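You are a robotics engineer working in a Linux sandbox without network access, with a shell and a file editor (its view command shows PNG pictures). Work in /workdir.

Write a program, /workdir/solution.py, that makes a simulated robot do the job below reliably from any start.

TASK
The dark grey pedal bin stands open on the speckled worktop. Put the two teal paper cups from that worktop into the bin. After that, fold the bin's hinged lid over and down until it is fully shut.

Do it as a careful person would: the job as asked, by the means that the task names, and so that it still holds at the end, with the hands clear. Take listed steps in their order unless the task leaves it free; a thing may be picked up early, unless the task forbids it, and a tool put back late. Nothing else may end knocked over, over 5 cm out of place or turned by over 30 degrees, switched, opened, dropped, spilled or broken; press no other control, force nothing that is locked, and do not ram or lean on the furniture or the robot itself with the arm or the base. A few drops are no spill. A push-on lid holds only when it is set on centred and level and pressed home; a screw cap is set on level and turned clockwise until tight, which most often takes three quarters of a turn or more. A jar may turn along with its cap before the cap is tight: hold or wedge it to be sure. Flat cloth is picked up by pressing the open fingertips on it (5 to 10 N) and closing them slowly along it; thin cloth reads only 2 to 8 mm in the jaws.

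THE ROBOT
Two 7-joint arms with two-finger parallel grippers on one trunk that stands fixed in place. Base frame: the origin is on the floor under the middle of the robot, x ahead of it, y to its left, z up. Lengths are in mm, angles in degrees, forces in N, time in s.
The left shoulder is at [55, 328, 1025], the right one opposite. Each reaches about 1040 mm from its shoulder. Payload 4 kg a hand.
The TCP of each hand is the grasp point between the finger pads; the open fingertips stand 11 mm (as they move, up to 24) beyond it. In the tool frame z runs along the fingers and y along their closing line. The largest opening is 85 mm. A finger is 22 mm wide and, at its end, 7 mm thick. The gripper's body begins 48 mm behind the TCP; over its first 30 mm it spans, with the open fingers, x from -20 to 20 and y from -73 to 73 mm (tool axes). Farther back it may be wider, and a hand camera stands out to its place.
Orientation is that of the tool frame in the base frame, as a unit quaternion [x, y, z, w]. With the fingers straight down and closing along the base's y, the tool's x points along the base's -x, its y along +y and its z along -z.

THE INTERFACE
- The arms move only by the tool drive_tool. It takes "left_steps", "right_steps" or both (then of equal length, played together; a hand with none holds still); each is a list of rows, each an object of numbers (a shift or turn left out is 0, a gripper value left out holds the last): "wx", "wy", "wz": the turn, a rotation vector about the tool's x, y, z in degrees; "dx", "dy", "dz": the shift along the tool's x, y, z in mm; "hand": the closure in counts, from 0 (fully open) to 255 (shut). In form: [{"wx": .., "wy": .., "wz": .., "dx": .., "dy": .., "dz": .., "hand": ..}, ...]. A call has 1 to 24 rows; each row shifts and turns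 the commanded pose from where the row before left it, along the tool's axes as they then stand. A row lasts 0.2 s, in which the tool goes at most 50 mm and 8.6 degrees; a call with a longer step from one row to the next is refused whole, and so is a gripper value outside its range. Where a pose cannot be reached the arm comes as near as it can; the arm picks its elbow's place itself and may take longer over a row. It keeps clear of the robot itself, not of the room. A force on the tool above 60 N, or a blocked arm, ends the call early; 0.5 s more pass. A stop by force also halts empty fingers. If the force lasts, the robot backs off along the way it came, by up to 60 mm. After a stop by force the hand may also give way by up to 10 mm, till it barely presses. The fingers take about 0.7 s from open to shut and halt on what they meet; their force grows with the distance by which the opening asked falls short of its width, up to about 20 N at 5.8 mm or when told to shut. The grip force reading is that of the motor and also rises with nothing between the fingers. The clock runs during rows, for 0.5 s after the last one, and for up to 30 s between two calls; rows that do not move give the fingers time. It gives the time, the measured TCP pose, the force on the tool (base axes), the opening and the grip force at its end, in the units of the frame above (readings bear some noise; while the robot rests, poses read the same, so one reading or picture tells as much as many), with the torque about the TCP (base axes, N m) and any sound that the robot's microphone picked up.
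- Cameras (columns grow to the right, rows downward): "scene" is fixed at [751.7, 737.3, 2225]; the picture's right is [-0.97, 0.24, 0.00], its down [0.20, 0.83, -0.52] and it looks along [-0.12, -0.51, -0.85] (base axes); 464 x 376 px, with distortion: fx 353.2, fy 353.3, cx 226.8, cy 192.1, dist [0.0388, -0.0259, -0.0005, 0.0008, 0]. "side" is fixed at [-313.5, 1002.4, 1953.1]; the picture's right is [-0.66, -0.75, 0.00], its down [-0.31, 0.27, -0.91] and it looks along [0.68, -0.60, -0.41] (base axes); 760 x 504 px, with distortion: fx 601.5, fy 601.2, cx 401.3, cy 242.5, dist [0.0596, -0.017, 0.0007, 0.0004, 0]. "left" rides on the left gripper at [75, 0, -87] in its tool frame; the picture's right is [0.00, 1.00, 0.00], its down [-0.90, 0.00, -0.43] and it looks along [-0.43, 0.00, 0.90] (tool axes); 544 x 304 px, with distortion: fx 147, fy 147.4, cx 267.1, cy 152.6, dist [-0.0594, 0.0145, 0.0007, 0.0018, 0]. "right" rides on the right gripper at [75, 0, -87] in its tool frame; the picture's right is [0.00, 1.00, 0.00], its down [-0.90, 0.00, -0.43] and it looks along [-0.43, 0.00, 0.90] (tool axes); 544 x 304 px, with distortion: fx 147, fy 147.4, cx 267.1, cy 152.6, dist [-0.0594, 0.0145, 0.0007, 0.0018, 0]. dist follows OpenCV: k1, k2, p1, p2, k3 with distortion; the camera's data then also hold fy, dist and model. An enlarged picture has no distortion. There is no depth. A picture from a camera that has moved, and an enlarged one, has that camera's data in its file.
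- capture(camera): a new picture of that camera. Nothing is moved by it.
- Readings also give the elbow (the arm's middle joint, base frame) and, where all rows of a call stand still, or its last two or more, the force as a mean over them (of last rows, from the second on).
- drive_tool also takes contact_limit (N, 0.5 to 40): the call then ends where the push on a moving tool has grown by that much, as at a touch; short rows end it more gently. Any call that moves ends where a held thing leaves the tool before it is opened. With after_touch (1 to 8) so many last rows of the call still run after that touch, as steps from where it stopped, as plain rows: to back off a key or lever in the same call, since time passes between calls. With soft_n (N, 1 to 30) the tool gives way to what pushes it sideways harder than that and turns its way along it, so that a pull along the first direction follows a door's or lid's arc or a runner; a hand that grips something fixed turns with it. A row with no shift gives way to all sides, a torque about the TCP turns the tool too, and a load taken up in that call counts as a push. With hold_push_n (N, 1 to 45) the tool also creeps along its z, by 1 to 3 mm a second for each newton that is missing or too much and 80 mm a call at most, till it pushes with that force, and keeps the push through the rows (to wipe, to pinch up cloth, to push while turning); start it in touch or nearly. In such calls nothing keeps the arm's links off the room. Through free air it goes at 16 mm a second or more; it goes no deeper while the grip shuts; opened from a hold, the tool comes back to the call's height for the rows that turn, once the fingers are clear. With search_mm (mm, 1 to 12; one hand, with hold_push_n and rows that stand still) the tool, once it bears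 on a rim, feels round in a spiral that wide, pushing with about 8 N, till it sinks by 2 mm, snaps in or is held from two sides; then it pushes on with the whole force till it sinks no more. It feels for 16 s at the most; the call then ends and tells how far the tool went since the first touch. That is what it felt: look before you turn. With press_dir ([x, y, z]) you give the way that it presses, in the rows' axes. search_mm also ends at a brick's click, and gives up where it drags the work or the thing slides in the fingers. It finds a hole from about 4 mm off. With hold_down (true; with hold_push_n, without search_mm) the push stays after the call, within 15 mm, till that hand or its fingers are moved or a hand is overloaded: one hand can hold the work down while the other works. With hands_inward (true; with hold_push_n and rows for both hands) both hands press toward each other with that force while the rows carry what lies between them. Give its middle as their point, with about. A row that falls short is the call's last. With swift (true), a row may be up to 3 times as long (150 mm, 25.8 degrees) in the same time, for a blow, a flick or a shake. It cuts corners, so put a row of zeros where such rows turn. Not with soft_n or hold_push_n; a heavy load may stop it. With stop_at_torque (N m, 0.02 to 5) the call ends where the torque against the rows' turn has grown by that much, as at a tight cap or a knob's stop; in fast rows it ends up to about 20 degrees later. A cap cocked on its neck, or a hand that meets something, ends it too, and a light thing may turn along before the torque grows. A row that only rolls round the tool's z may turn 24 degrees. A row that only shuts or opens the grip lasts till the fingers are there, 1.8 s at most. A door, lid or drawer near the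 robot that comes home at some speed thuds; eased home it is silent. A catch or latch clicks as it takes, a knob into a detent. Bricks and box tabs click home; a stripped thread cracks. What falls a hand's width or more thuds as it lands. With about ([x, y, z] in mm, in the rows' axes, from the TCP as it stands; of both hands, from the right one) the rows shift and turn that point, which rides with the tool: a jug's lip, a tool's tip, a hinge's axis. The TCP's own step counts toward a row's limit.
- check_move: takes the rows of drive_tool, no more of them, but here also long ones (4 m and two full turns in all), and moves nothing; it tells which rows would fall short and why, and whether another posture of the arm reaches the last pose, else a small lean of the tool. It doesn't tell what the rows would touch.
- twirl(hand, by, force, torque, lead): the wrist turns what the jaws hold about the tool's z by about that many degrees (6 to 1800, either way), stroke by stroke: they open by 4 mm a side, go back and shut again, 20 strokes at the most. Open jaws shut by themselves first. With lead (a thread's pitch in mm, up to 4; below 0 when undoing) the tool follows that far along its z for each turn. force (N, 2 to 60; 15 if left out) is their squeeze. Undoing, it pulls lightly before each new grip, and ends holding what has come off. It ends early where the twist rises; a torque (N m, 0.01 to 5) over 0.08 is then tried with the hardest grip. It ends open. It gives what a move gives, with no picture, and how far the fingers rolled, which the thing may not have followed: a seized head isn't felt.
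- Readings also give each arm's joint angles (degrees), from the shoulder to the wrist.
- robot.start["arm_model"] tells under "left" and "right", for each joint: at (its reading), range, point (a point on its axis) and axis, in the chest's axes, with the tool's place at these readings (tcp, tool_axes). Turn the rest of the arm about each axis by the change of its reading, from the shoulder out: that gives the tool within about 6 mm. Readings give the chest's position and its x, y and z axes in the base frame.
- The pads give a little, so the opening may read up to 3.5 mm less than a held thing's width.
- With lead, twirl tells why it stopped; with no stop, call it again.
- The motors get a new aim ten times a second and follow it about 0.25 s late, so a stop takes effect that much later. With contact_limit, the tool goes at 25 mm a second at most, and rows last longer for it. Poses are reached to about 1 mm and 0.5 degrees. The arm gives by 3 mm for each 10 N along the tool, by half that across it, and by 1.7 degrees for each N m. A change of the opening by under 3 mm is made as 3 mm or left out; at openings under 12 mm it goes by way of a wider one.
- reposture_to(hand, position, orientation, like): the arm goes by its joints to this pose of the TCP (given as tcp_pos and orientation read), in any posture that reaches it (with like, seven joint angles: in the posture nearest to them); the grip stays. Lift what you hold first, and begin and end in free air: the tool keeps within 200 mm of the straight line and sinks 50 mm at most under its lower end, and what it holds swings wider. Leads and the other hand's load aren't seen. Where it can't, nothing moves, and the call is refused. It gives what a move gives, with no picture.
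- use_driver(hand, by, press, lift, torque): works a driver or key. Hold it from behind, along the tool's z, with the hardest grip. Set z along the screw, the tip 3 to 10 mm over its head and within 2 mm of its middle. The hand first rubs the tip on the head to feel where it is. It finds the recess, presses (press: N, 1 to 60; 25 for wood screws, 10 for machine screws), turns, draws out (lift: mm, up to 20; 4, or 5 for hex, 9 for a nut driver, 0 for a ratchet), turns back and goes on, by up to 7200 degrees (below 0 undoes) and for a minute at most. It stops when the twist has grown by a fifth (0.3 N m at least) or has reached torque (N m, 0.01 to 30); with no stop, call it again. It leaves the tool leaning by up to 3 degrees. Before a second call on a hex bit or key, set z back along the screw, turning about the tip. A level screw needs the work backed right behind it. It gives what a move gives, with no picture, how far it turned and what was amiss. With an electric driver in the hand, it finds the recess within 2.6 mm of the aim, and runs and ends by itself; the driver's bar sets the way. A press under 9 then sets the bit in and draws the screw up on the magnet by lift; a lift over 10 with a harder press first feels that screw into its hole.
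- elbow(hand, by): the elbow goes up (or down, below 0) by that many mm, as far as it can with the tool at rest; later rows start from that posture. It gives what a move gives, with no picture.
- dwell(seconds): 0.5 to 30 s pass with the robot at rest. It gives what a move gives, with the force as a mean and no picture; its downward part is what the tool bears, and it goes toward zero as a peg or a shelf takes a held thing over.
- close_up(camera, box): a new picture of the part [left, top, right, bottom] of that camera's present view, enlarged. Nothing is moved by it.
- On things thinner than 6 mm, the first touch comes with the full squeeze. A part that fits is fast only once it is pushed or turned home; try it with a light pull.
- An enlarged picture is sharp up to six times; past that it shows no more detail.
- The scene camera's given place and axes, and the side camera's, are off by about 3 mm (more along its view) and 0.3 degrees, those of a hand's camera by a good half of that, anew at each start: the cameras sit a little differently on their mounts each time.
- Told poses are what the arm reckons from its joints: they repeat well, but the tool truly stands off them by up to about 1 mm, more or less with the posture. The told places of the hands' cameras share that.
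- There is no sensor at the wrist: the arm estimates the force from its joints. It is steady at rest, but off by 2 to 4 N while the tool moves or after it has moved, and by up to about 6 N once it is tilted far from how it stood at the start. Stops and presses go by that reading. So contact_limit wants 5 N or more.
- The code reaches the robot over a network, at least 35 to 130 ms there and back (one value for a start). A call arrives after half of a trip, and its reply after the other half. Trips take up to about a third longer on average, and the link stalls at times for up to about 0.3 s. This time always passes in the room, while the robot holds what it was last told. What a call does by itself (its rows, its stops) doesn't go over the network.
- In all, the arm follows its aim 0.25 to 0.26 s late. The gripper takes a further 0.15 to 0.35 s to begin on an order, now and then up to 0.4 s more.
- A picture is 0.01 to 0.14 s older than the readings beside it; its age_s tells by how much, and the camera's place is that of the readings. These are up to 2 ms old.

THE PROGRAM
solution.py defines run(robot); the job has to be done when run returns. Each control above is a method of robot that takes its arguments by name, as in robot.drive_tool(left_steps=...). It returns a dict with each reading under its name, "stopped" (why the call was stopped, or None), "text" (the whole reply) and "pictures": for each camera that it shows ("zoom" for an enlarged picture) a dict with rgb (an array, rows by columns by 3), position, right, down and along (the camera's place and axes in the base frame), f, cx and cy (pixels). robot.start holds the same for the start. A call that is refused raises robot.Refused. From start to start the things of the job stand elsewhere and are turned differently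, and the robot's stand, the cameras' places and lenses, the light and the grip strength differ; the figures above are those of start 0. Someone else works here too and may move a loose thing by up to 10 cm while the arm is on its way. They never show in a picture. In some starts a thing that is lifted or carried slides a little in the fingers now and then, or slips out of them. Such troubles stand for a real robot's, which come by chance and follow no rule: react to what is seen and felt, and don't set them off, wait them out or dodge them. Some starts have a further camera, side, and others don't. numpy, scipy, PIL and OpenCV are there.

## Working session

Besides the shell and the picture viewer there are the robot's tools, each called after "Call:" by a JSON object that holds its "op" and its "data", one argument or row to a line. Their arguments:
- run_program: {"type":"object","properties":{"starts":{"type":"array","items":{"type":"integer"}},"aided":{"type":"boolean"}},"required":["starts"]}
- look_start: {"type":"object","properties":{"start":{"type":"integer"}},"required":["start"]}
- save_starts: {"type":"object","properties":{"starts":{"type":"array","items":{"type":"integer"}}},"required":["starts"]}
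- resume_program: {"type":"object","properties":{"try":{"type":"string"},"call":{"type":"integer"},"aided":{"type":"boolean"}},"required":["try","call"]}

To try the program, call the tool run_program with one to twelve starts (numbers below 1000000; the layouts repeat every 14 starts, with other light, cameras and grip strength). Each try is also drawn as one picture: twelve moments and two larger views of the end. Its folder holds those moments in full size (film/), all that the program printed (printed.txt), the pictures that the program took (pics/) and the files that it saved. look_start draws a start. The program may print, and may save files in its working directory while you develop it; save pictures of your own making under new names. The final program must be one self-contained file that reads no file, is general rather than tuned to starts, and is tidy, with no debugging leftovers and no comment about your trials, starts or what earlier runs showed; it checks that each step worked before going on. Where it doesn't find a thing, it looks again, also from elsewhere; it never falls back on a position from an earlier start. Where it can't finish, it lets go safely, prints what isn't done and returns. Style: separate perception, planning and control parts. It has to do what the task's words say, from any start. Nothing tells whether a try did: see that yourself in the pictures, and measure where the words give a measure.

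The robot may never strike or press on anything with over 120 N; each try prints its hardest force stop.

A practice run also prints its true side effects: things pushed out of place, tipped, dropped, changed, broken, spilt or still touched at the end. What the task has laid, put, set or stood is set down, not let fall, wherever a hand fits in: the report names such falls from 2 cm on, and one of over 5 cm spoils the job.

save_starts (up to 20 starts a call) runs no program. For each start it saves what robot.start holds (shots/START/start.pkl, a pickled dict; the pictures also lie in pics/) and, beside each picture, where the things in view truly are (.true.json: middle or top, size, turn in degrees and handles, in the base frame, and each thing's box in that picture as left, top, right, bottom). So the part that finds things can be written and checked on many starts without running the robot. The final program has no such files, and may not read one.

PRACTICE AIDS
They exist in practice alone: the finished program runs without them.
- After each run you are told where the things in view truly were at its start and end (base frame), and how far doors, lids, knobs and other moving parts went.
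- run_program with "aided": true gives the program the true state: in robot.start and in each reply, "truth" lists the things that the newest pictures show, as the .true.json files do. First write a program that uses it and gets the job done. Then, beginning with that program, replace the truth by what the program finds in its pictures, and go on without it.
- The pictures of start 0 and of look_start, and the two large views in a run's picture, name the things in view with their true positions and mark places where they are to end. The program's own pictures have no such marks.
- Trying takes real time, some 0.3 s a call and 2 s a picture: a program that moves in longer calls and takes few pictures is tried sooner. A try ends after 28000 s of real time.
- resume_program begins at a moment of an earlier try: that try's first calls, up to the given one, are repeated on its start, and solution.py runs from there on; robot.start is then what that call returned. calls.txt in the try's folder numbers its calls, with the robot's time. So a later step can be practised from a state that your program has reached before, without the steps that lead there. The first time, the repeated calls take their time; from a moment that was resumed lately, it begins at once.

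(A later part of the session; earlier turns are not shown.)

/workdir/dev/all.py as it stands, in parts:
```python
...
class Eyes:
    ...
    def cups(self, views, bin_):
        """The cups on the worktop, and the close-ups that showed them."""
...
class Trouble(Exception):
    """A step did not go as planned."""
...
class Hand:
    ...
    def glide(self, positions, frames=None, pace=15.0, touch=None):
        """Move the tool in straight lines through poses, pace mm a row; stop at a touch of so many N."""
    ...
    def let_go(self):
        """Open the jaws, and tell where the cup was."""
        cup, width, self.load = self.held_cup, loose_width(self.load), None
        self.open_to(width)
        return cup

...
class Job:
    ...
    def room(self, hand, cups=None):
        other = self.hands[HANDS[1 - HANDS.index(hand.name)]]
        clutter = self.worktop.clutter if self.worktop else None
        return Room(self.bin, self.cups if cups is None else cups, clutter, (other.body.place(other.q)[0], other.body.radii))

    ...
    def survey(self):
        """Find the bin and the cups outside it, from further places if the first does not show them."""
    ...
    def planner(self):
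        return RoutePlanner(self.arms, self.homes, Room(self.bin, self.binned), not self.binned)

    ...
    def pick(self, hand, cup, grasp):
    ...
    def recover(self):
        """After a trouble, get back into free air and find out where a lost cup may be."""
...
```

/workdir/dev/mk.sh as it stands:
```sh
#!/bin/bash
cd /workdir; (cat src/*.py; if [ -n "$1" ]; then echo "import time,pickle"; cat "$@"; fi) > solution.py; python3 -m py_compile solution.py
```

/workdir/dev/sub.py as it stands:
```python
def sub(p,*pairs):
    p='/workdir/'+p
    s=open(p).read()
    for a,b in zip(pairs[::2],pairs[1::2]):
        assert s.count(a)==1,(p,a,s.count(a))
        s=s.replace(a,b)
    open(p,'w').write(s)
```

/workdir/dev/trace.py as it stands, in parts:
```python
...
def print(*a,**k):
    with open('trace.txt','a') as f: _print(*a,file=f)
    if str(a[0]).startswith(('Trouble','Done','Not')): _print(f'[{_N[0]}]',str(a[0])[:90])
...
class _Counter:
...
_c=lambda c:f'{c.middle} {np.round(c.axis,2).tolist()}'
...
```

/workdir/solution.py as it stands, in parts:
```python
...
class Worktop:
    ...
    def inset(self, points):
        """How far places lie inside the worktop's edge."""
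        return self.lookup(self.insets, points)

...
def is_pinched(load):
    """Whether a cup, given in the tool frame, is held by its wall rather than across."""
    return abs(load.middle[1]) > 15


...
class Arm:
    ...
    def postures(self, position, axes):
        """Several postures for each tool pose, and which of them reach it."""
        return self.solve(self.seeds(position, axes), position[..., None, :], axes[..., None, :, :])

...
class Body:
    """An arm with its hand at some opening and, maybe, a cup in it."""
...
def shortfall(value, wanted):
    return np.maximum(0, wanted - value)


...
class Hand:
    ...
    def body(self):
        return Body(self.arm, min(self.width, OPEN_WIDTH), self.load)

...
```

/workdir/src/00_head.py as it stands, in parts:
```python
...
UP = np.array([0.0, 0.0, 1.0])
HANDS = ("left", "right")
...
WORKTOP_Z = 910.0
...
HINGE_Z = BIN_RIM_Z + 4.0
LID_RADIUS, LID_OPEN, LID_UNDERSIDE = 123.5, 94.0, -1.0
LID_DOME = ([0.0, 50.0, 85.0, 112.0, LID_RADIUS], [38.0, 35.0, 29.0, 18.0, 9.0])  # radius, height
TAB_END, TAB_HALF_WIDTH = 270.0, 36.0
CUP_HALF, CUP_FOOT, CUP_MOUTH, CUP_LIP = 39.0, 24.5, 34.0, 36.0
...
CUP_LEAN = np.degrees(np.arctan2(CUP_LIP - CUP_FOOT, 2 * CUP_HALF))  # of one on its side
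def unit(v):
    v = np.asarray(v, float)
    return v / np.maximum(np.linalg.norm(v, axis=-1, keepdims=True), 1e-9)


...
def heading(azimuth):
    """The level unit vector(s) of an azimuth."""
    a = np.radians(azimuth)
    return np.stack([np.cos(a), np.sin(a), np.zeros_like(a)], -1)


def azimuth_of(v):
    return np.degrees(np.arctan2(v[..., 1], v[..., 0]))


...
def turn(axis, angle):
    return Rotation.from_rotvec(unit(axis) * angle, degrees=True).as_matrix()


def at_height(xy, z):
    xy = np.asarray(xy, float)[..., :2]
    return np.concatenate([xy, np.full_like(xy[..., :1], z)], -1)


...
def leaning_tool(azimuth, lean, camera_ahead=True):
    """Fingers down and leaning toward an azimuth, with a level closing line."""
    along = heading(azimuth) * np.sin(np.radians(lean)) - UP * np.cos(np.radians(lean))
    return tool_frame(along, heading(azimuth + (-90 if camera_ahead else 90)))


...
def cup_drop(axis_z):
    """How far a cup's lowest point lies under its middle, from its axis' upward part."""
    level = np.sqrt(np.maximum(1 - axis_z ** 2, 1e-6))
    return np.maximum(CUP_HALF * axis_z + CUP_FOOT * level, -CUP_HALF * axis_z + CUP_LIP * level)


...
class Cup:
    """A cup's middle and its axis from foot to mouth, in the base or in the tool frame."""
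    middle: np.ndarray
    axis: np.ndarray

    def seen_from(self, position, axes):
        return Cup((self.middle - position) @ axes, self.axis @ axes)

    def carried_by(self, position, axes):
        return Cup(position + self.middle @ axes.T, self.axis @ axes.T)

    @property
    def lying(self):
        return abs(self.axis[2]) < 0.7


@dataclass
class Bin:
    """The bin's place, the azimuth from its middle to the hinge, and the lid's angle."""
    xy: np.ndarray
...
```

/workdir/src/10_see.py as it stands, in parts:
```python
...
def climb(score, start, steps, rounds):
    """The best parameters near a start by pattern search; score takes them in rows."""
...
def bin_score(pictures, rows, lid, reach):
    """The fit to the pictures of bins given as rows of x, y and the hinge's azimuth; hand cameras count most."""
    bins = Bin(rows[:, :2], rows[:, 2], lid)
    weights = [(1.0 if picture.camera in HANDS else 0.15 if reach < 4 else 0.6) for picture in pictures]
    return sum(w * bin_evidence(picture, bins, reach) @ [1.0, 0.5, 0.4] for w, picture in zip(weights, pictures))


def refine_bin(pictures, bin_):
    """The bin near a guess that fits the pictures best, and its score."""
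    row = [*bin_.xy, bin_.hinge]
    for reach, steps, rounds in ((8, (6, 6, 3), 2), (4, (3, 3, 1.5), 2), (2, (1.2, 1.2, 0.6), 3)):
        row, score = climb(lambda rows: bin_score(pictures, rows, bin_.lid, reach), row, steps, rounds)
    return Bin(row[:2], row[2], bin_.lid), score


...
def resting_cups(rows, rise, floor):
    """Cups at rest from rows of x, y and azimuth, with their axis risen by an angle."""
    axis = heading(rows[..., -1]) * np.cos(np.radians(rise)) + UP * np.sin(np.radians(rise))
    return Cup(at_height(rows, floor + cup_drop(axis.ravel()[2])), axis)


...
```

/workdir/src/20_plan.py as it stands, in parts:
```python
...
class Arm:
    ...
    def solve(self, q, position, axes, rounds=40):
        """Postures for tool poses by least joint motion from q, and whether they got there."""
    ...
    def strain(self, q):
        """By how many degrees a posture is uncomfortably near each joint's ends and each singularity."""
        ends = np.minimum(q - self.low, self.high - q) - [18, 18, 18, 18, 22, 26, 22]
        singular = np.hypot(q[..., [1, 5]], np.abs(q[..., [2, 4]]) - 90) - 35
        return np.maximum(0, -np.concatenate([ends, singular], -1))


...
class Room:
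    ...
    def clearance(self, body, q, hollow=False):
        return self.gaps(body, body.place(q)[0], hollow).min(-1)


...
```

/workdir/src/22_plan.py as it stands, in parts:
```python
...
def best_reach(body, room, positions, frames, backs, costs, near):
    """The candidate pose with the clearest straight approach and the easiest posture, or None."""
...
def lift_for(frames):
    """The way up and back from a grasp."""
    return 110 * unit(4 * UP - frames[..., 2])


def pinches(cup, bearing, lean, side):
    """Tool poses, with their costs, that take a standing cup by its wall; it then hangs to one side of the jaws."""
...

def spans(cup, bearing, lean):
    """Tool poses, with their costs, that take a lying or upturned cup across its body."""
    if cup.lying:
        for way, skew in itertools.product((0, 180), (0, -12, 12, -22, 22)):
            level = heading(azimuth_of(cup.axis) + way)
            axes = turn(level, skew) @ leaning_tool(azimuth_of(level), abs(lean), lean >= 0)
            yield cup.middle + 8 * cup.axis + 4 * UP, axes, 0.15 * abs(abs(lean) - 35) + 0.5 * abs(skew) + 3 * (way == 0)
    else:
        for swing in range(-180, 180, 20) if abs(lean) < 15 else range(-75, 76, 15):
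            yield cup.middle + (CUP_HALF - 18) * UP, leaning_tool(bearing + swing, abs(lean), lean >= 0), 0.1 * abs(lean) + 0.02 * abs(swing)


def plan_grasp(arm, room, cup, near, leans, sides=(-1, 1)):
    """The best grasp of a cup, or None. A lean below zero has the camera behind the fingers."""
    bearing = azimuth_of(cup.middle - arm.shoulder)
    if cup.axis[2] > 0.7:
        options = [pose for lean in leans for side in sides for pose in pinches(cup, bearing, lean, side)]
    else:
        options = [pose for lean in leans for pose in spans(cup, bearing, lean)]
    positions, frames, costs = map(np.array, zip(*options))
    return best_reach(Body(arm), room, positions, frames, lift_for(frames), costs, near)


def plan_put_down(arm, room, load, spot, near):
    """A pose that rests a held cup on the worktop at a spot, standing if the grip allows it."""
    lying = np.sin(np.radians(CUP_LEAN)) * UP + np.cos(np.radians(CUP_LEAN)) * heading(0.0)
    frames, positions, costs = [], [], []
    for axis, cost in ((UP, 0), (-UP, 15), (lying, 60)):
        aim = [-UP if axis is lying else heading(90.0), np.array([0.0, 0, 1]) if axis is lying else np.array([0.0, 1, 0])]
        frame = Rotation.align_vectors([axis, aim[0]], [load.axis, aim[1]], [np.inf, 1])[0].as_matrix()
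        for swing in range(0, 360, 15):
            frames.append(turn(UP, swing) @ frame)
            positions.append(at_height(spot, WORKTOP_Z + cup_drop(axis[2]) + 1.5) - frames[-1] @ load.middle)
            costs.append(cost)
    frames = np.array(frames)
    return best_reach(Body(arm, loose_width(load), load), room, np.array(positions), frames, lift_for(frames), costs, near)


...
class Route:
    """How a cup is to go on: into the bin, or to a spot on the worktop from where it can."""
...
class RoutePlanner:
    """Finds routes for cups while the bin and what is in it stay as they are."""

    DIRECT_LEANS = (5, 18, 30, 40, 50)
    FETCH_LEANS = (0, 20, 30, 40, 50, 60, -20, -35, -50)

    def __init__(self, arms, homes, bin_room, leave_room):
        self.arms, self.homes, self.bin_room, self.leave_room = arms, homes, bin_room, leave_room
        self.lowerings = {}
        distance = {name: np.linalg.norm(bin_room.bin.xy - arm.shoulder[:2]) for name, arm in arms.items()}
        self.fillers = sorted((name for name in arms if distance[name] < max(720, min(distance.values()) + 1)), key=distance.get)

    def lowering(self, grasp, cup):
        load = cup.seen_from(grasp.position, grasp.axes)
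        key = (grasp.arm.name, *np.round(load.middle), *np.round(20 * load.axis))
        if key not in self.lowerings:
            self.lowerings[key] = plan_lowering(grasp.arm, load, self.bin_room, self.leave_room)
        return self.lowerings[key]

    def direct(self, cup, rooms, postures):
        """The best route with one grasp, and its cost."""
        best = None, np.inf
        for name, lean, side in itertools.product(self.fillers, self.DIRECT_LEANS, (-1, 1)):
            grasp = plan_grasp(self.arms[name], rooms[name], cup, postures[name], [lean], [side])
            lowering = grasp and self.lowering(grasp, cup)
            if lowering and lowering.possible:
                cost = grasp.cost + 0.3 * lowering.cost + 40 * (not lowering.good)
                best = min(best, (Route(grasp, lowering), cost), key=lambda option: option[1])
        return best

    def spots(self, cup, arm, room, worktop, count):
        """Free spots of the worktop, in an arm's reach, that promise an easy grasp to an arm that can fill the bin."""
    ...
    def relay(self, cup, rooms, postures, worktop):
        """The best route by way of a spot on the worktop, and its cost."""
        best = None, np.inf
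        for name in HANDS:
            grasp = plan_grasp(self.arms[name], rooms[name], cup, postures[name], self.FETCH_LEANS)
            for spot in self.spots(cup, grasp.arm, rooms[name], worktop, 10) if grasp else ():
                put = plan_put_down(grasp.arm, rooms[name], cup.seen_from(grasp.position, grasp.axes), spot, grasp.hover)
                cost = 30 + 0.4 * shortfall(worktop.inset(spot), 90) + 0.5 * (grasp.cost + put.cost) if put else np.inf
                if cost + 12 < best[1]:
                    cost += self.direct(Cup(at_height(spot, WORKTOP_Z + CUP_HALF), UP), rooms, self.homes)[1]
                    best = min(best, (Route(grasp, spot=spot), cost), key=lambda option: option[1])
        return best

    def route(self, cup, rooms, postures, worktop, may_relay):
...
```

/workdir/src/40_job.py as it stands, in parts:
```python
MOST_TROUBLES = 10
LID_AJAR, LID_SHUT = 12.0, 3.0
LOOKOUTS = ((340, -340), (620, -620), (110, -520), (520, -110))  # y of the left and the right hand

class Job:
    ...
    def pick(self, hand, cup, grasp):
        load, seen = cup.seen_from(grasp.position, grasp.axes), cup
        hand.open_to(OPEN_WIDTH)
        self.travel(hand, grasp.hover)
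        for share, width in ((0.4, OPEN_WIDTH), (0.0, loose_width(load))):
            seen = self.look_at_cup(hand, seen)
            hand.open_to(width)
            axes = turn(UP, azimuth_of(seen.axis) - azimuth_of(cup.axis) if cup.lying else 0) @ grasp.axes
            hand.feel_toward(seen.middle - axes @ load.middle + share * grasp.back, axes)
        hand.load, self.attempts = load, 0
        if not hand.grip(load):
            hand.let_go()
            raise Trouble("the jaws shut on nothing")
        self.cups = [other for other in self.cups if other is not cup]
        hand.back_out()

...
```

View /workdir/runs/037_start112/film.png

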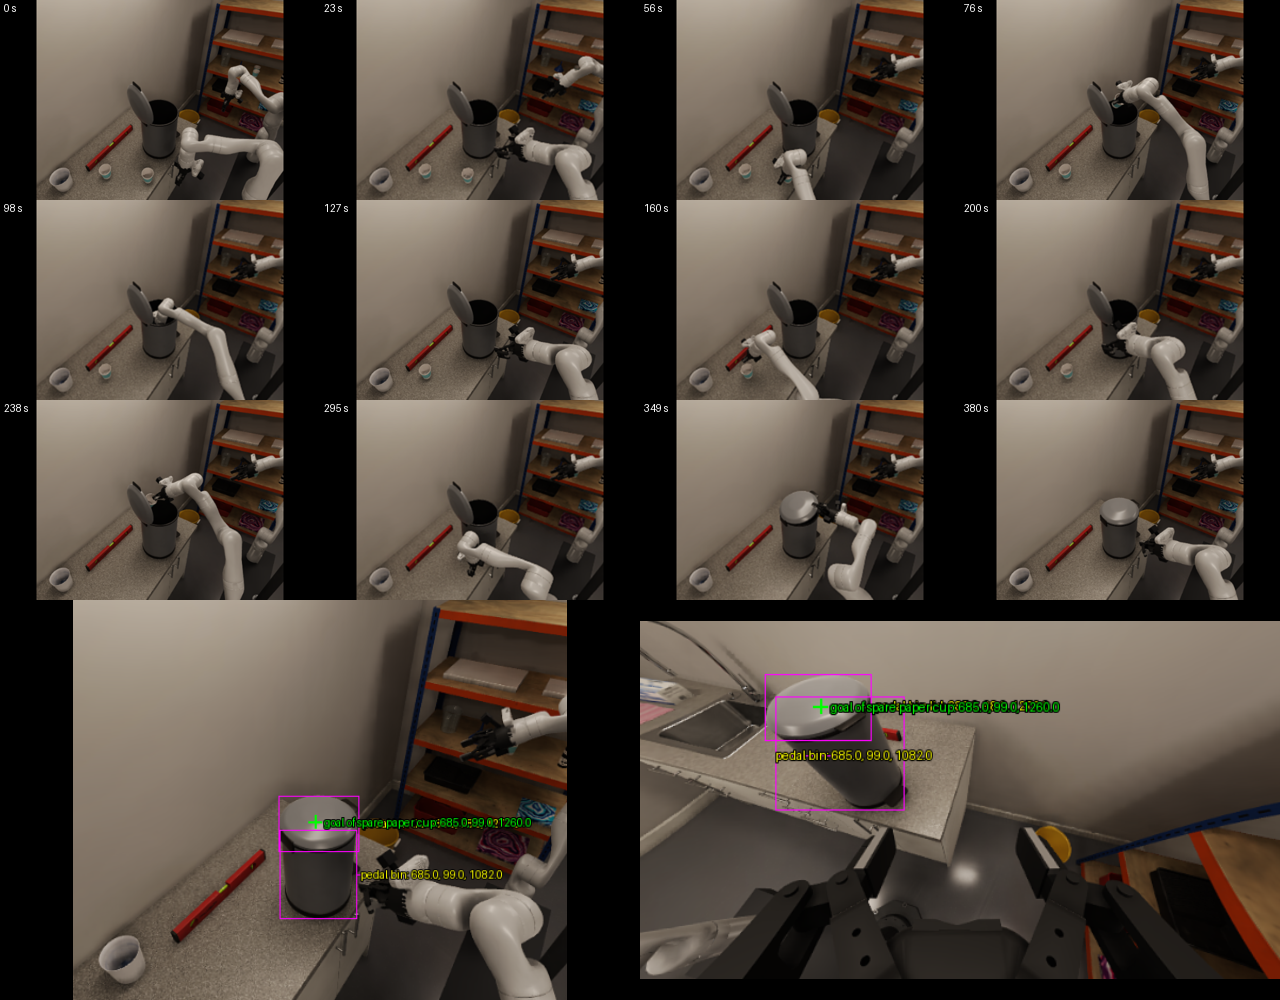

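```bash
cd /workdir && ls -l --time-style=full-iso runs/037*/film.png | cut -c30- && grep -c thud runs/037*/trace.txt; grep -h "real" runs/037*/trace.txt; grep -H "lowering_for\|cups_in_bin" runs/037_start116/trace.txt runs/037_start120/trace.txt runs/037_start122/trace.txt; cat dev/fake.py dev/par.sh dev/res.py dev/sub.py
```

```text
257 1970-01-01 00:00:00.000000000 +0000 runs/037_start112/film.png
259 1970-01-01 00:00:00.000000000 +0000 runs/037_start114/film.png
884 1970-01-01 00:00:00.000000000 +0000 runs/037_start116/film.png
368 1970-01-01 00:00:00.000000000 +0000 runs/037_start120/film.png
286 1970-01-01 00:00:00.000000000 +0000 runs/037_start121/film.png
515 1970-01-01 00:00:00.000000000 +0000 runs/037_start122/film.png
750 1970-01-01 00:00:00.000000000 +0000 runs/037_start124/film.png
006 1970-01-01 00:00:00.000000000 +0000 runs/037_start125/film.png
runs/037_start112/trace.txt:1
runs/037_start114/trace.txt:1
runs/037_start116/trace.txt:1
runs/037_start120/trace.txt:1
runs/037_start121/trace.txt:1
runs/037_start122/trace.txt:1
runs/037_start124/trace.txt:1
runs/037_start125/trace.txt:1
real 693 cpu 83
real 918 cpu 141
real 635 cpu 50
real 714 cpu 82
real 667 cpu 90
real 605 cpu 52
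real 589 cpu 65
real 660 cpu 67
runs/037_start116/trace.txt:[45] lowering_for 0.1s clr 14.6 fall 2.5 tilt 20
runs/037_start116/trace.txt:[64] lowering_for 0.1s clr 14.5 fall 3.0 tilt 19
runs/037_start116/trace.txt:[81] cups_in_bin 1.7s [[575.0, -213.0, 0.1]]
runs/037_start116/trace.txt:[117] lowering_for 0.1s clr 13.7 fall 3.3 tilt 21
runs/037_start116/trace.txt:[136] lowering_for 0.1s clr 13.9 fall 4.1 tilt 21
runs/037_start116/trace.txt:[153] cups_in_bin 1.6s [[588.0, -304.0, 0.1], [575.0, -214.0, 0.1]]
runs/037_start120/trace.txt:[46] lowering_for 0.1s clr 13.0 fall 4.6 tilt 27
runs/037_start120/trace.txt:[62] lowering_for 0.1s clr 13.0 fall 4.7 tilt 27
runs/037_start120/trace.txt:[81] cups_in_bin 1.5s [[656.0, -333.0, 0.1]]
runs/037_start120/trace.txt:[154] lowering_for 0.1s clr 14.9 fall 2.7 tilt 8
runs/037_start120/trace.txt:[165] lowering_for 0.1s clr 14.9 fall 2.7 tilt 9
runs/037_start120/trace.txt:[181] cups_in_bin 1.7s [[660.0, -325.0, 0.1], [689.0, -246.0, 1.0]]
runs/037_start122/trace.txt:[46] lowering_for 0.1s clr 14.3 fall 3.5 tilt 19
runs/037_start122/trace.txt:[57] lowering_for 0.1s clr 14.3 fall 3.5 tilt 19
runs/037_start122/trace.txt:[73] cups_in_bin 1.3s [[705.0, -156.0, 1.0]]
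runs/037_start122/trace.txt:[105] lowering_for 0.0s clr 13.9 fall 4.0 tilt 22
runs/037_start122/trace.txt:[117] lowering_for 0.1s clr 13.3 fall 4.5 tilt 24
runs/037_start122/trace.txt:[134] cups_in_bin 1.3s [[667.0, -233.0, 0.1], [705.0, -156.0, 1.0]]
from lib import *
class Fake:
    class Refused(Exception): pass
    def __init__(s,i):
        s.start=start(i); s.state={k:v for k,v in s.start.items() if k.startswith(('left_','right_'))}; s.state['stopped']=None
        s.arms={h:Arm(s.start,h) for h in HANDS}; s.n=0; s.job=None; s.log=[]; s.worst=[999,999]
    def setq(s,h,q):
        p,A=s.arms[h].tool(q); s.state.update({f'{h}_joint angles':q,f'{h}_tcp_pos':p,f'{h}_orientation':Rotation.from_matrix(A).as_quat()})
        hand=s.job.hands[h]
        if hand.load is not None:
            m=hand.load.carried_by(p,A).middle; s.worst[0]=min(s.worst[0],float(s.job.worktop.inset(m)))
    def reposture_to(s,hand,position,like,orientation):
        s.n+=1; s.setq(hand,np.array(like)); a=s.arms[hand]; s.worst[1]=min(s.worst[1],np.minimum(like-a.low,a.high-like).min()); return dict(s.state)
    def dwell(s,**k): return dict(s.state)
    def drive_tool(s,contact_limit=None,**k):
        s.n+=1; (key,rows),=k.items(); h=key.split('_')[0]; q=np.array(s.state[f'{h}_joint angles']); arm=s.arms[h]; p,A=arm.tool(q)
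        for r in rows:
            if 'hand' in r:
                w=85-r['hand']/3; held=s.job.hands[h].load is not None
                s.state[f'{h}_gripper_width']=max(w,7*held); s.state[f'{h}_grasp_force']=3.*held; continue
            p=p+A@[r['dx'],r['dy'],r['dz']]; A=A@Rotation.from_rotvec([r['wx'],r['wy'],r['wz']],degrees=True).as_matrix()
            q=arm.solve(q,p,A,6)[0]; s.setq(h,q)
        return dict(s.state)
WT={}
class FJob(Job):
    def __init__(s,i,cups):
        r=Fake(i); super().__init__(r); r.job=s; s.i=i; s.true=list(cups); s.said=[]
    def survey(s):
        s.go_to_lookouts(LOOKOUTS[0]); s.bin=truth(s.i)[0]; s.worktop=worktop_of(s.i); s.cups=list(s.true)
    def look_at_bin(s): return 0
    def look_at_cup(s,h,c): return c
    def look_at_load(s,h): pass
    def pick(s,h,c,g):
        s.said.append(f'{h.name[0]}{angle_between(g.axes[:,2],-UP):.0f}'+('' if c.axis[2]>.7 else 'L' if c.lying else 'U')+f'/{g.cost:.0f}')
        super().pick(h,c,g); s.true=list(s.cups)
    def put_on_worktop(s,h):
        super().put_on_worktop(h); c=s.cups[-1]; s.said.append(f'>({c.middle[0]:.0f},{c.middle[1]:.0f})')
        c=resting_cups(np.array([*c.middle[:2],azimuth_of(c.axis)]),CUP_LEAN if c.lying else 90*np.sign(c.axis[2]),WORKTOP_Z); s.true=s.cups[:-1]+[c]
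    def lowering_for(s,h,g):
        s.low=super().lowering_for(h,g); return s.low
    def put_in_bin(s,h):
        super().put_in_bin(h); s.said.append(f'>BIN clr{s.low.clearance:.0f} f{s.low.fall:.0f} t{s.low.tilt:.0f} |')
    def look_into_bin(s):
        class E:
            def cups_in_bin(e,*a): return s.binned
        s.eyes=E(); super().look_into_bin()
    def shut_lid(s):
        if not os.environ.get('LID'): s.shut=True; return
        s.go_to_lookouts(LOOKOUTS[0])
        try: s.fold_lid()
        except Trouble as t:
            if 'not come down' not in str(t): raise
        s.bin=replace(s.bin,lid=0.)
        try: s.press_lid()
        except Trouble as t:
            if 'not go down' not in str(t): raise
        s.go_to_lookouts(LOOKOUTS[0]); s.shut=True
def worktop_of(i):
    if i not in WT:
        v,z,w,b,c=surveyed(28+i); WT[i]=Worktop(z+w[:3],b,c[:2])
    return WT[i]
def scenario(i,seed):
    b,cups=truth(i); W=worktop_of(i); rng=np.random.default_rng(1000*seed+i)
    if seed:
        for k in range(2):
            for _ in range(200):
                m=cups[k].middle[:2]+heading(rng.uniform(0,360))[:2]*rng.uniform(50,100 if seed<10 else 200)
                if W.inset(m)>35 and W.clutter(at_height(m,930))>40 and np.linalg.norm(m-b.xy)>170 and np.linalg.norm(m-cups[1-k].middle[:2])>85: break
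            rise=90 if seed<10 or k!=seed%2 else CUP_LEAN if seed%5 else -90
            cups[k]=resting_cups(np.array([*m,rng.uniform(0,360)]),rise,WORKTOP_Z)
    return cups
def play(i,seed):
    cups=scenario(i,seed); job=FJob(i,cups); t=time.process_time(); troubles=0; troubled=False
    while not job.shut and troubles<3 and job.relays<6:
        try: job.recover() if troubled else job.step(); troubled=False
        except Trouble as e: job.said.append(f'!{e}'); troubled=True; troubles+=1
    print(i,seed,'OK ' if job.shut else 'BAD',[c.middle[:2].round().astype(int).tolist() for c in cups],' '.join(job.said),f'inset {job.robot.worst[0]:.0f} lim {job.robot.worst[1]:.0f} n{job.robot.n} {time.process_time()-t:.0f}s',flush=True)
    return job
if __name__=='__main__':
    for seed in eval(sys.argv[2]):
        for i in eval(sys.argv[1]): play(i,seed)
#!/bin/bash
cd /workdir/dev; python3 fake.py 'range(0,14,2)' "$1" > /tmp/a.txt 2>&1 & python3 fake.py 'range(1,14,2)' "$1" > /tmp/b.txt 2>&1; wait; sort -n /tmp/a.txt /tmp/b.txt
def resumed(robot,n,counted=0):
    s=pickle.load(open(f'/workdir/shots/{n}/start.pkl','rb'))
    r=_Counter(robot); now=dict(robot.start)
    r.start=s; job=Job(r)
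    for h in job.hands.values(): h.read(now|{'stopped':None})
    job.homes={k:h.q.copy() for k,h in job.hands.items()}
    job.counted=counted
    return job
def sub(p,*pairs):
    p='/workdir/'+p
    s=open(p).read()
    for a,b in zip(pairs[::2],pairs[1::2]):
        assert s.count(a)==1,(p,a,s.count(a))
        s=s.replace(a,b)
    open(p,'w').write(s)
```

```bash
cd /workdir/dev && cp -r ../src src_037 && cp ../solution.py good_037.py && cat > /tmp/e.py <<'EOF'
from sub import sub
sub('src/00_head.py',
'''    @property
    def lying(self):
        return abs(self.axis[2]) < 0.7
''','''    @property
    def standing(self):
        return self.axis[2] > 0.7

    @property
    def lying(self):
        return abs(self.axis[2]) < 0.7
''')
sub('src/22_plan.py',
'''def spans(cup, bearing, lean):
    """Tool poses, with their costs, that take a lying or upturned cup across its body."""
    if cup.lying:
        for way, skew in itertools.product((0, 180), (0, -12, 12, -22, 22)):
            level = heading(azimuth_of(cup.axis) + way)
            axes = turn(level, skew) @ leaning_tool(azimuth_of(level), abs(lean), lean >= 0)
            yield cup.middle + 8 * cup.axis + 4 * UP, axes, 0.15 * abs(abs(lean) - 35) + 0.5 * abs(skew) + 3 * (way == 0)
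    else:
        for swing in range(-180, 180, 20) if abs(lean) < 15 else range(-75, 76, 15):
            yield cup.middle + (CUP_HALF - 18) * UP, leaning_tool(bearing + swing, abs(lean), lean >= 0), 0.1 * abs(lean) + 0.02 * abs(swing)


def plan_grasp(arm, room, cup, near, leans, sides=(-1, 1)):
    """The best grasp of a cup, or None. A lean below zero has the camera behind the fingers."""
    bearing = azimuth_of(cup.middle - arm.shoulder)
    if cup.axis[2] > 0.7:
        options = [pose for lean in leans for side in sides for pose in pinches(cup, bearing, lean, side)]
    else:
        options = [pose for lean in leans for pose in spans(cup, bearing, lean)]
    positions, frames, costs = map(np.array, zip(*options))
    return best_reach(Body(arm), room, positions, frames, lift_for(frames), costs, near)
''','''def spans(cup, bearing, lean, side):
    """Tool poses, with their costs, that take a cup across its body: a lying one from either end, or an upturned one."""
    if cup.lying:
        for askew, roll in itertools.product((0, -18, 18), (0, -12, 12, -22, 22)):
            level = side * heading(azimuth_of(cup.axis) + askew)
            axes = turn(level, roll) @ leaning_tool(azimuth_of(level), abs(lean), lean >= 0)
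            yield cup.middle + 8 * cup.axis + 4 * UP, axes, 0.15 * abs(abs(lean) - 35) + 0.5 * (abs(roll) + abs(askew))
    else:
        for swing in range(0, 181, 20) if abs(lean) < 15 else range(0, 76, 15):
            axes = leaning_tool(bearing + side * swing, abs(lean), lean >= 0)
            yield cup.middle + (CUP_HALF - 18) * UP, axes, 0.1 * abs(lean) + 0.02 * swing


def plan_grasp(arm, room, cup, near, ways):
    """The best grasp of a cup in ways given as lean and side, or None. A lean below zero has the camera behind the fingers."""
    bearing = azimuth_of(cup.middle - arm.shoulder)
    options = [pose for way in ways for pose in (pinches if cup.standing else spans)(cup, bearing, *way)]
    positions, frames, costs = map(np.array, zip(*options))
    return best_reach(Body(arm), room, positions, frames, lift_for(frames), costs, near)


def load_of(cup, grasp):
    """A cup in the tool frame once it is grasped; jaws that shut across it turn it square to them."""
    load = cup.seen_from(grasp.position, grasp.axes)
    return load if is_pinched(load) else Cup(load.middle * [1, 0, 1], unit(load.axis * [1, 0, 1]))
''',
'''    """A pose that rests a held cup on the worktop at a spot, standing if the grip allows it."""
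    lying = np.sin(np.radians(CUP_LEAN)) * UP + np.cos(np.radians(CUP_LEAN)) * heading(0.0)
    frames, positions, costs = [], [], []
    for axis, cost in ((UP, 0), (-UP, 15), (lying, 60)):
        aim = [-UP if axis is lying else heading(90.0), np.array([0.0, 0, 1]) if axis is lying else np.array([0.0, 1, 0])]
        frame = Rotation.align_vectors([axis, aim[0]], [load.axis, aim[1]], [np.inf, 1])[0].as_matrix()
        for swing in range(0, 360, 15):
            frames.append(turn(UP, swing) @ frame)
            positions.append(at_height(spot, WORKTOP_Z + cup_drop(axis[2]) + 1.5) - frames[-1] @ load.middle)
            costs.append(cost)
''','''    """A pose that rests a held cup at a spot of the worktop: standing if the grip allows, else with its mouth toward the robot."""
    frames, positions, costs = [], [], []
    for rise, closing, cost, per_degree in ((90, 90.0, 0, 0), (-90, 90.0, 30, 0), (CUP_LEAN, 90.0, 60, 0.3), (CUP_LEAN, -90.0, 60, 0.3)):
        cup = resting_cups(np.array([*spot, 180]), rise, WORKTOP_Z + 1.5)
        frame = Rotation.align_vectors([cup.axis, heading(closing)], [load.axis, [0, 1, 0]], [np.inf, 1])[0].as_matrix()
        for swing in range(-180, 180, 15):
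            frames.append(turn(UP, swing) @ frame)
            positions.append(cup.middle - frames[-1] @ load.middle)
            costs.append(cost + per_degree * abs(swing))
''',
'''    DIRECT_LEANS = (5, 18, 30, 40, 50)
    FETCH_LEANS = (0, 20, 30, 40, 50, 60, -20, -35, -50)
''','''    DIRECT_WAYS = list(itertools.product((5, 18, 30, 40, 50), (-1, 1)))
    FETCH_WAYS = list(itertools.product((0, 20, 30, 40, 50, 60, -20, -35, -50), (-1, 1)))
''',
'''        load = cup.seen_from(grasp.position, grasp.axes)
        key =''','''        load = load_of(cup, grasp)
        key =''',
'''        for name, lean, side in itertools.product(self.fillers, self.DIRECT_LEANS, (-1, 1)):
            grasp = plan_grasp(self.arms[name], rooms[name], cup, postures[name], [lean], [side])
''','''        for name, way in itertools.product(self.fillers, self.DIRECT_WAYS):
            grasp = plan_grasp(self.arms[name], rooms[name], cup, postures[name], [way])
''',
'''        for name in HANDS:
            grasp = plan_grasp(self.arms[name], rooms[name], cup, postures[name], self.FETCH_LEANS)
            for spot in self.spots(cup, grasp.arm, rooms[name], worktop, 10) if grasp else ():
                put = plan_put_down(grasp.arm, rooms[name], cup.seen_from(grasp.position, grasp.axes), spot, grasp.hover)
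                cost = 30 + 0.4 * shortfall(worktop.inset(spot), 90) + 0.5 * (grasp.cost + put.cost) if put else np.inf
                if cost + 12 < best[1]:
                    cost += self.direct(Cup(at_height(spot, WORKTOP_Z + CUP_HALF), UP), rooms, self.homes)[1]
                    best = min(best, (Route(grasp, spot=spot), cost), key=lambda option: option[1])
        return best
''','''        choices = [self.FETCH_WAYS] if cup.standing else [[way] for way in self.FETCH_WAYS]
        options = []
        for name, ways in itertools.product(HANDS, choices):
            grasp = plan_grasp(self.arms[name], rooms[name], cup, postures[name], ways)
            for spot in self.spots(cup, grasp.arm, rooms[name], worktop, 10) if grasp else ():
                put = plan_put_down(grasp.arm, rooms[name], load_of(cup, grasp), spot, grasp.hover)
                if put is not None:
                    cost = 30 + 0.4 * shortfall(worktop.inset(spot), 90) + 0.5 * (grasp.cost + put.cost)
                    options.append((cost, Route(grasp, spot=spot), load_of(cup, grasp).carried_by(put.position, put.axes)))
        for cost, route, relayed in sorted(options, key=lambda option: option[0])[:20]:
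            if cost + 12 < best[1]:
                cost += min(self.direct(relayed, rooms, self.homes)[1], 200)
                best = min(best, (route, cost), key=lambda option: option[1])
        return best
''')
sub('src/40_job.py',
'load, seen = cup.seen_from(grasp.position, grasp.axes), cup','load, seen = load_of(cup, grasp), cup')
sub('src/10_see.py',
'''    row = [*bin_.xy, bin_.hinge]
    for reach, steps, rounds in ((8, (6, 6, 3), 2), (4, (3, 3, 1.5), 2), (2, (1.2, 1.2, 0.6), 3)):
        row, score = climb(lambda rows: bin_score(pictures, rows, bin_.lid, reach), row, steps, rounds)
''','''    row, hinge_shows = [*bin_.xy, bin_.hinge], bin_.lid > LID_AJAR
    for reach, step, rounds in ((8, 6, 2), (4, 3, 2), (2, 1.2, 3)):
        row, score = climb(lambda rows: bin_score(pictures, rows, bin_.lid, reach), row, [step, step, hinge_shows * step / 2], rounds)
''')
sub('src/40_job.py','LID_AJAR, LID_SHUT = 12.0, 3.0\n','')
sub('src/00_head.py','LID_RADIUS, LID_OPEN, LID_UNDERSIDE = 123.5, 94.0, -1.0\n','LID_RADIUS, LID_UNDERSIDE = 123.5, -1.0\nLID_OPEN, LID_AJAR, LID_SHUT = 94.0, 12.0, 3.0\n')
EOF
PYTHONPATH=. python3 /tmp/e.py && time timeout 560 ./par.sh '[0]'
```

```text
0 0 OK  [[593, 364], [831, 493]] l31/8 >BIN clr15 f3 t13 | l31/10 >BIN clr13 f5 t14 | inset 29 lim 20 n76 29s
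1 0 OK  [[846, 177], [925, 264]] r60/19 >(830,-310) r31/10 >BIN clr16 f3 t14 | l50/14 >(780,100) r40/18 >BIN clr15 f4 t18 | inset -23 lim 17 n150 40s
2 0 OK  [[599, 459], [945, 206]] l21/6 >(540,110) r19/9 >BIN clr18 f3 t8 | l50/14 >(540,140) r19/9 >BIN clr15 f2 t12 | inset 25 lim 12 n142 81s
3 0 OK  [[685, 165], [871, 369]] r31/15 >BIN clr15 f3 t12 | l40/12 >(640,110) r31/13 >BIN clr14 f4 t11 | inset -83 lim 15 n123 40s
4 0 OK  [[867, 64], [921, -83]] r50/30 >BIN clr15 f3 t20 | r50/17 >BIN clr12 f4 t20 | inset -115 lim 18 n98 9s
5 0 OK  [[744, 175], [848, -11]] r40/14 >BIN clr14 f4 t20 | r50/16 >BIN clr14 f4 t23 | inset 56 lim 18 n88 12s
6 0 OK  [[711, -107], [760, -286]] r31/10 >BIN clr14 f4 t14 | r19/16 >BIN clr15 f3 t10 | inset 45 lim 17 n88 31s
7 0 OK  [[665, 331], [936, 306]] r50/16 >BIN clr15 f3 t21 | l40/14 >(630,70) r19/10 >BIN clr15 f3 t8 | inset 95 lim 16 n106 37s
8 0 OK  [[665, 345], [838, 302]] r50/16 >BIN clr14 f4 t22 | l31/10 >(640,10) r31/11 >BIN clr17 f3 t11 | inset 48 lim 20 n105 36s
9 0 OK  [[649, 667], [653, 433]] l19/8 >BIN clr19 f2 t11 | l31/8 >BIN clr15 f3 t12 | inset -9 lim 20 n72 30s
10 0 OK  [[778, 73], [786, 239]] r31/15 >BIN clr15 f3 t12 | r50/17 >BIN clr13 f4 t25 | inset 53 lim 12 n79 12s
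11 0 OK  [[817, 127], [845, 292]] r50/16 >BIN clr14 f4 t23 | l31/10 >(670,160) r31/12 >BIN clr14 f4 t12 | inset 58 lim 14 n108 27s
12 0 OK  [[452, 155], [563, 59]] r19/11 >BIN clr21 f2 t7 | r19/9 >BIN clr15 f2 t10 | inset 65 lim 20 n76 30s
13 0 OK  [[535, -212], [828, -46]] r19/8 >BIN clr22 f2 t10 | r31/13 >BIN clr14 f4 t12 | inset 59 lim 13 n73 25s
real	4m6.000s
user	7m32.237s
sys	0m3.779s
```

```bash
cd /workdir/dev && sed -i 's/rng.uniform(50,100 if seed<10 else 200)/(rng.uniform(50,100) if seed<10 else rng.uniform(0,130))/' fake.py && time timeout 1500 ./par.sh '[11,12,13]'
```

```text
Still running in the background as job /tmp/bash_jobs.1000/40e39f17c6a0 (pid 7285).
```

```bash
cat /tmp/bash_jobs.1000/40e39f17c6a0/stdout | sed 's/!no cup can be reached !no cup can be reached //'
```

```text
0 11 OK  [[618, 379], [784, 452]] l31/8 >BIN clr15 f3 t13 | l50L/16 >(650,440) l18U/11 >BIN clr13 f6 t14 | inset 35 lim 19 n91 58s
0 12 OK  [[622, 303], [861, 536]] l40L/12 >(650,440) l31/8 >BIN clr15 f3 t13 | l40/11 >BIN clr13 f6 t18 | inset 76 lim 16 n92 63s
0 13 OK  [[586, 377], [760, 478]] l31/8 >BIN clr15 f3 t13 | l40L/13 >(670,440) l19/9 >BIN clr14 f3 t12 | inset 29 lim 20 n95 77s
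1 11 OK  [[897, 149], [919, 298]] r60/36 >(830,-310) r31/10 >BIN clr16 f3 t14 | l50L/26 >(820,140) r50U/19 >BIN clr11 f9 t31 | inset -11 lim 14 n150 54s
1 12 OK  [[825, 181], [906, 318]] l50L/16 >(770,130) r40U/19 >BIN clr14 f5 t31 | l40/12 >(780,100) r40/18 >BIN clr13 f5 t18 | inset -17 lim 14 n141 46s
1 13 OK  [[830, 178], [929, 233]] r50/18 >BIN clr14 f4 t23 | l50L/29 >(820,140) r50U/19 >BIN clr10 f10 t37 | inset 4 lim 14 n119 38s
2 11 BAD [[582, 453], [946, 155]] r50/18 >BIN clr14 f3 t21 | !no cup can be reached inset 80 lim 14 n49 6s
2 12 OK  [[649, 461], [954, 169]] l30L/14 >(540,110) r19/9 >BIN clr18 f3 t8 | l50/15 >(540,140) r19/9 >BIN clr15 f2 t12 | inset -12 lim 12 n139 95s
2 13 OK  [[570, 469], [933, 214]] l21/6 >(540,110) r19/9 >BIN clr18 f3 t8 | l50L/29 >(540,110) r18U/11 >BIN clr15 f3 t13 | inset 54 lim 12 n137 68s
3 11 OK  [[688, 141], [911, 453]] r31/15 >BIN clr15 f3 t12 | l60L/27 >(610,130) r18U/20 >BIN clr15 f3 t14 | inset -77 lim 16 n134 35s
3 12 OK  [[700, 223], [900, 407]] l35L/26 >(680,210) r31/15 >BIN clr15 f3 t12 | l40/12 >(640,110) r31/13 >BIN clr14 f4 t11 | inset -62 lim 16 n151 94s
3 13 BAD [[605, 154], [911, 356]] r31/13 >BIN clr15 f3 t12 | !no cup can be reached inset -75 lim 20 n61 13s
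4 11 OK  [[882, 57], [923, -71]] l51L/61 >(750,-80) r31/15 >BIN clr18 f3 t12 | r50/18 >BIN clr14 f3 t20 | inset 28 lim 17 n120 31s
4 12 OK  [[871, 19], [823, -118]] r40/18 >BIN clr15 f3 t18 | r51L/45 >BIN clr14 f4 t18 | inset -64 lim 20 n95 30s
4 13 BAD [[924, 23], [917, -136]] r50/21 >BIN clr15 f3 t20 | !no cup can be reached inset 56 lim 16 n61 6s
5 11 OK  [[753, 156], [759, -28]] l41L/35 >(620,20) r19/9 >BIN clr15 f3 t9 | r50/15 >BIN clr14 f4 t23 | inset 95 lim 20 n94 46s
5 12 OK  [[702, 224], [907, -38]] r41L/44 >(620,20) r19/9 >BIN clr15 f3 t9 | l50/15 >(620,20) r19/10 >BIN clr18 f2 t10 | inset -53 lim 17 n134 94s
5 13 OK  [[701, 261], [917, -93]] r40/15 >BIN clr14 f4 t20 | r61L/54 >(620,20) r18U/11 >BIN clr15 f4 t15 | inset 59 lim 18 n111 29s
6 11 OK  [[801, -106], [727, -336]] r60L/30 >(620,-290) r19/8 >BIN clr15 f3 t12 | r31/14 >BIN clr14 f3 t12 | inset 73 lim 20 n95 79s
6 12 OK  [[720, -111], [770, -278]] r35L/26 >(630,-290) r19/8 >BIN clr15 f3 t12 | r31/11 >BIN clr14 f3 t12 | inset 58 lim 20 n97 98s
6 13 OK  [[768, -75], [775, -255]] r40L/15 >(650,-290) r19/8 >BIN clr15 f3 t12 | r31/14 >BIN clr14 f3 t12 | inset 54 lim 20 n96 82s
7 11 OK  [[723, 335], [1008, 307]] r50/18 >BIN clr15 f3 t21 | l60L/45 >(630,70) r19/10 >BIN clr15 f3 t8 | inset 88 lim 15 n111 33s
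7 12 OK  [[675, 279], [933, 280]] l40L/14 >(630,70) r19/10 >BIN clr16 f3 t8 | l40/14 >(630,100) r19/11 >BIN clr14 f2 t13 | inset -90 lim 17 n138 93s
7 13 OK  [[668, 379], [936, 293]] r50/17 >BIN clr15 f3 t21 | l50L/17 >(630,70) r18U/12 >BIN clr13 f6 t18 | inset 66 lim 16 n105 31s
8 11 OK  [[694, 336], [839, 427]] r50/16 >BIN clr14 f4 t22 | l50L/15 >(640,-20) r18U/11 >BIN clr12 f6 t17 | inset 47 lim 20 n106 32s
8 12 OK  [[682, 408], [843, 377]] l30L/12 >(640,40) r31/10 >BIN clr16 f3 t12 | l31/10 >(640,-20) r19/10 >BIN clr16 f2 t12 | inset 61 lim 20 n122 84s
8 13 OK  [[625, 256], [781, 273]] r31/13 >BIN clr16 f3 t12 | l50L/18 >(640,-20) r18U/11 >BIN clr14 f3 t14 | inset 96 lim 20 n102 42s
9 11 OK  [[651, 673], [638, 424]] l50L/14 >(620,440) l18U/11 >BIN clr13 f5 t13 | l31/8 >BIN clr15 f3 t12 | inset -14 lim 19 n87 50s
9 12 OK  [[592, 667], [646, 428]] l19/8 >BIN clr19 f2 t11 | l35L/14 >(630,440) l18U/11 >BIN clr11 f7 t3 | inset -12 lim 19 n95 55s
9 13 OK  [[623, 575], [650, 428]] l40L/12 >(630,410) l19/8 >BIN clr19 f2 t11 | l31/7 >BIN clr15 f3 t12 | inset -12 lim 20 n98 79s
10 11 OK  [[767, 55], [781, 171]] r31/15 >BIN clr15 f3 t12 | l40L/17 >(640,50) r19/10 >BIN clr20 f3 t10 | inset 103 lim 14 n92 54s
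10 12 OK  [[775, 106], [800, 253]] l50L/17 >(640,50) r18U/12 >BIN clr14 f4 t14 | l31/10 >(640,80) r19/10 >BIN clr15 f3 t8 | inset 98 lim 20 n115 75s
10 13 OK  [[755, 78], [905, 216]] r31/12 >BIN clr15 f3 t12 | l61L/69 >(640,50) r19/10 >BIN clr20 f3 t10 | inset 97 lim 20 n98 36s
11 11 OK  [[911, 141], [926, 370]] l40/14 >(670,130) r31/12 >BIN clr15 f3 t12 | l50L/18 >(670,130) r30U/13 >BIN clr14 f4 t22 | inset -74 lim 15 n129 32s
11 12 OK  [[892, 194], [886, 342]] l50L/19 >(670,130) r30U/13 >BIN clr14 f4 t23 | l40/12 >(670,160) r31/12 >BIN clr14 f3 t12 | inset -91 lim 16 n130 46s
11 13 OK  [[842, 173], [896, 244]] l40/12 >(670,130) r31/12 >BIN clr15 f3 t12 | l50L/30 >(670,130) r30U/13 >BIN clr14 f4 t22 | inset -76 lim 15 n128 40s
12 11 OK  [[480, 131], [508, 41]] r18L/24 >BIN clr14 f4 t19 | r19/9 >BIN clr15 f2 t7 | inset 69 lim 20 n67 22s
12 12 OK  [[445, 152], [595, 55]] r5L/33 >BIN clr14 f4 t10 | r31/11 >BIN clr15 f3 t13 | inset 65 lim 11 n73 30s
12 13 OK  [[437, 196], [572, 42]] r18L/16 >BIN clr14 f4 t19 | r19/9 >BIN clr15 f2 t7 | inset 52 lim 20 n68 22s
13 11 OK  [[519, -231], [859, -26]] r19/8 >BIN clr22 f2 t10 | r50L/30 >(650,-110) r5U/23 >BIN clr15 f3 t9 | inset 43 lim 11 n95 43s
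13 12 OK  [[537, -211], [878, -107]] r0L/22 >(620,-180) r19/9 >BIN clr22 f2 t10 | r40/14 >BIN clr14 f3 t23 | inset 67 lim 13 n95 99s
13 13 OK  [[600, -152], [940, -48]] r19/9 >BIN clr22 f2 t10 | r60L/20 >(650,-110) r5U/23 >BIN clr15 f3 t9 | inset 82 lim 11 n89 43s
```

```bash
cd /workdir/dev && cat > topple.py <<'EOF'
# experiment: tip one cup over on purpose, then let the job recover it
class TJob(Job):
    target=None
    def fetch(s):
        cup=min(s.cups,key=lambda c:np.linalg.norm(c.middle[:2]-s.target)-300*(not c.standing))
        others=[o for o in s.cups if o is not cup]
        rooms={n:s.room(h,others) for n,h in s.hands.items()}
        s.route=s.planner().route(cup,rooms,{n:h.q for n,h in s.hands.items()},s.worktop,s.relays<2)
        if not s.route: raise Trouble('no cup can be reached')
        s.pick(s.hands[s.route.grasp.arm.name],cup,s.route.grasp)
    def put_on_worktop(s,h):
        super().put_on_worktop(h); s.target=s.cups[-1].middle[:2]; print('put',_c(s.cups[-1]))
def run(robot):
    job=TJob(_Counter(robot)); job.survey()
    rng=np.random.default_rng(int(abs(job.bin.xy.sum()*1000)))
    job.target=job.cups[rng.integers(len(job.cups))].middle[:2]
    for _ in range(3):
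        try: job.fetch(); break
        except Trouble as t: print('Trouble (before):',t); job.recover(); job.survey()
    hand=[h for h in job.hands.values() if h.load is not None][0]
    cup=hand.held_cup
    for _ in range(100):
        R=turn(heading(rng.uniform(0,360)),42); A=R@hand.axes; p=cup.middle-25*UP-A@hand.load.middle
        q,ok=hand.arm.solve(hand.q,p,A)
        if ok and np.abs(q-hand.q).max()<65 and hand.arm.strain(q).max()<8 and job.room(hand).clearance(hand.body,q)>25: break
    p0,A0=hand.position,hand.axes
    try:
        hand.glide(p,A,pace=12); job.target=hand.let_go().middle[:2]; hand.glide(p+30*UP,A); hand.glide(p0+20*UP,A0)
    except Trouble as t: print('Trouble (tipping):',t); job.recover()
    print('tipped at',job.target)
    troubled,troubles=False,0
    while not job.binned and troubles<4 and job.relays<5:
        try:
            job.recover() if troubled else job.step(); troubled=False
        except Trouble as t:
            print(f'Trouble: {t}.'); troubled,troubles=True,troubles+1
    print('Done' if job.binned else 'Not done','real',round(time.time()-_T0))
EOF
./mk.sh dev/trace.py dev/topple.py
```

```text
(no output)
```

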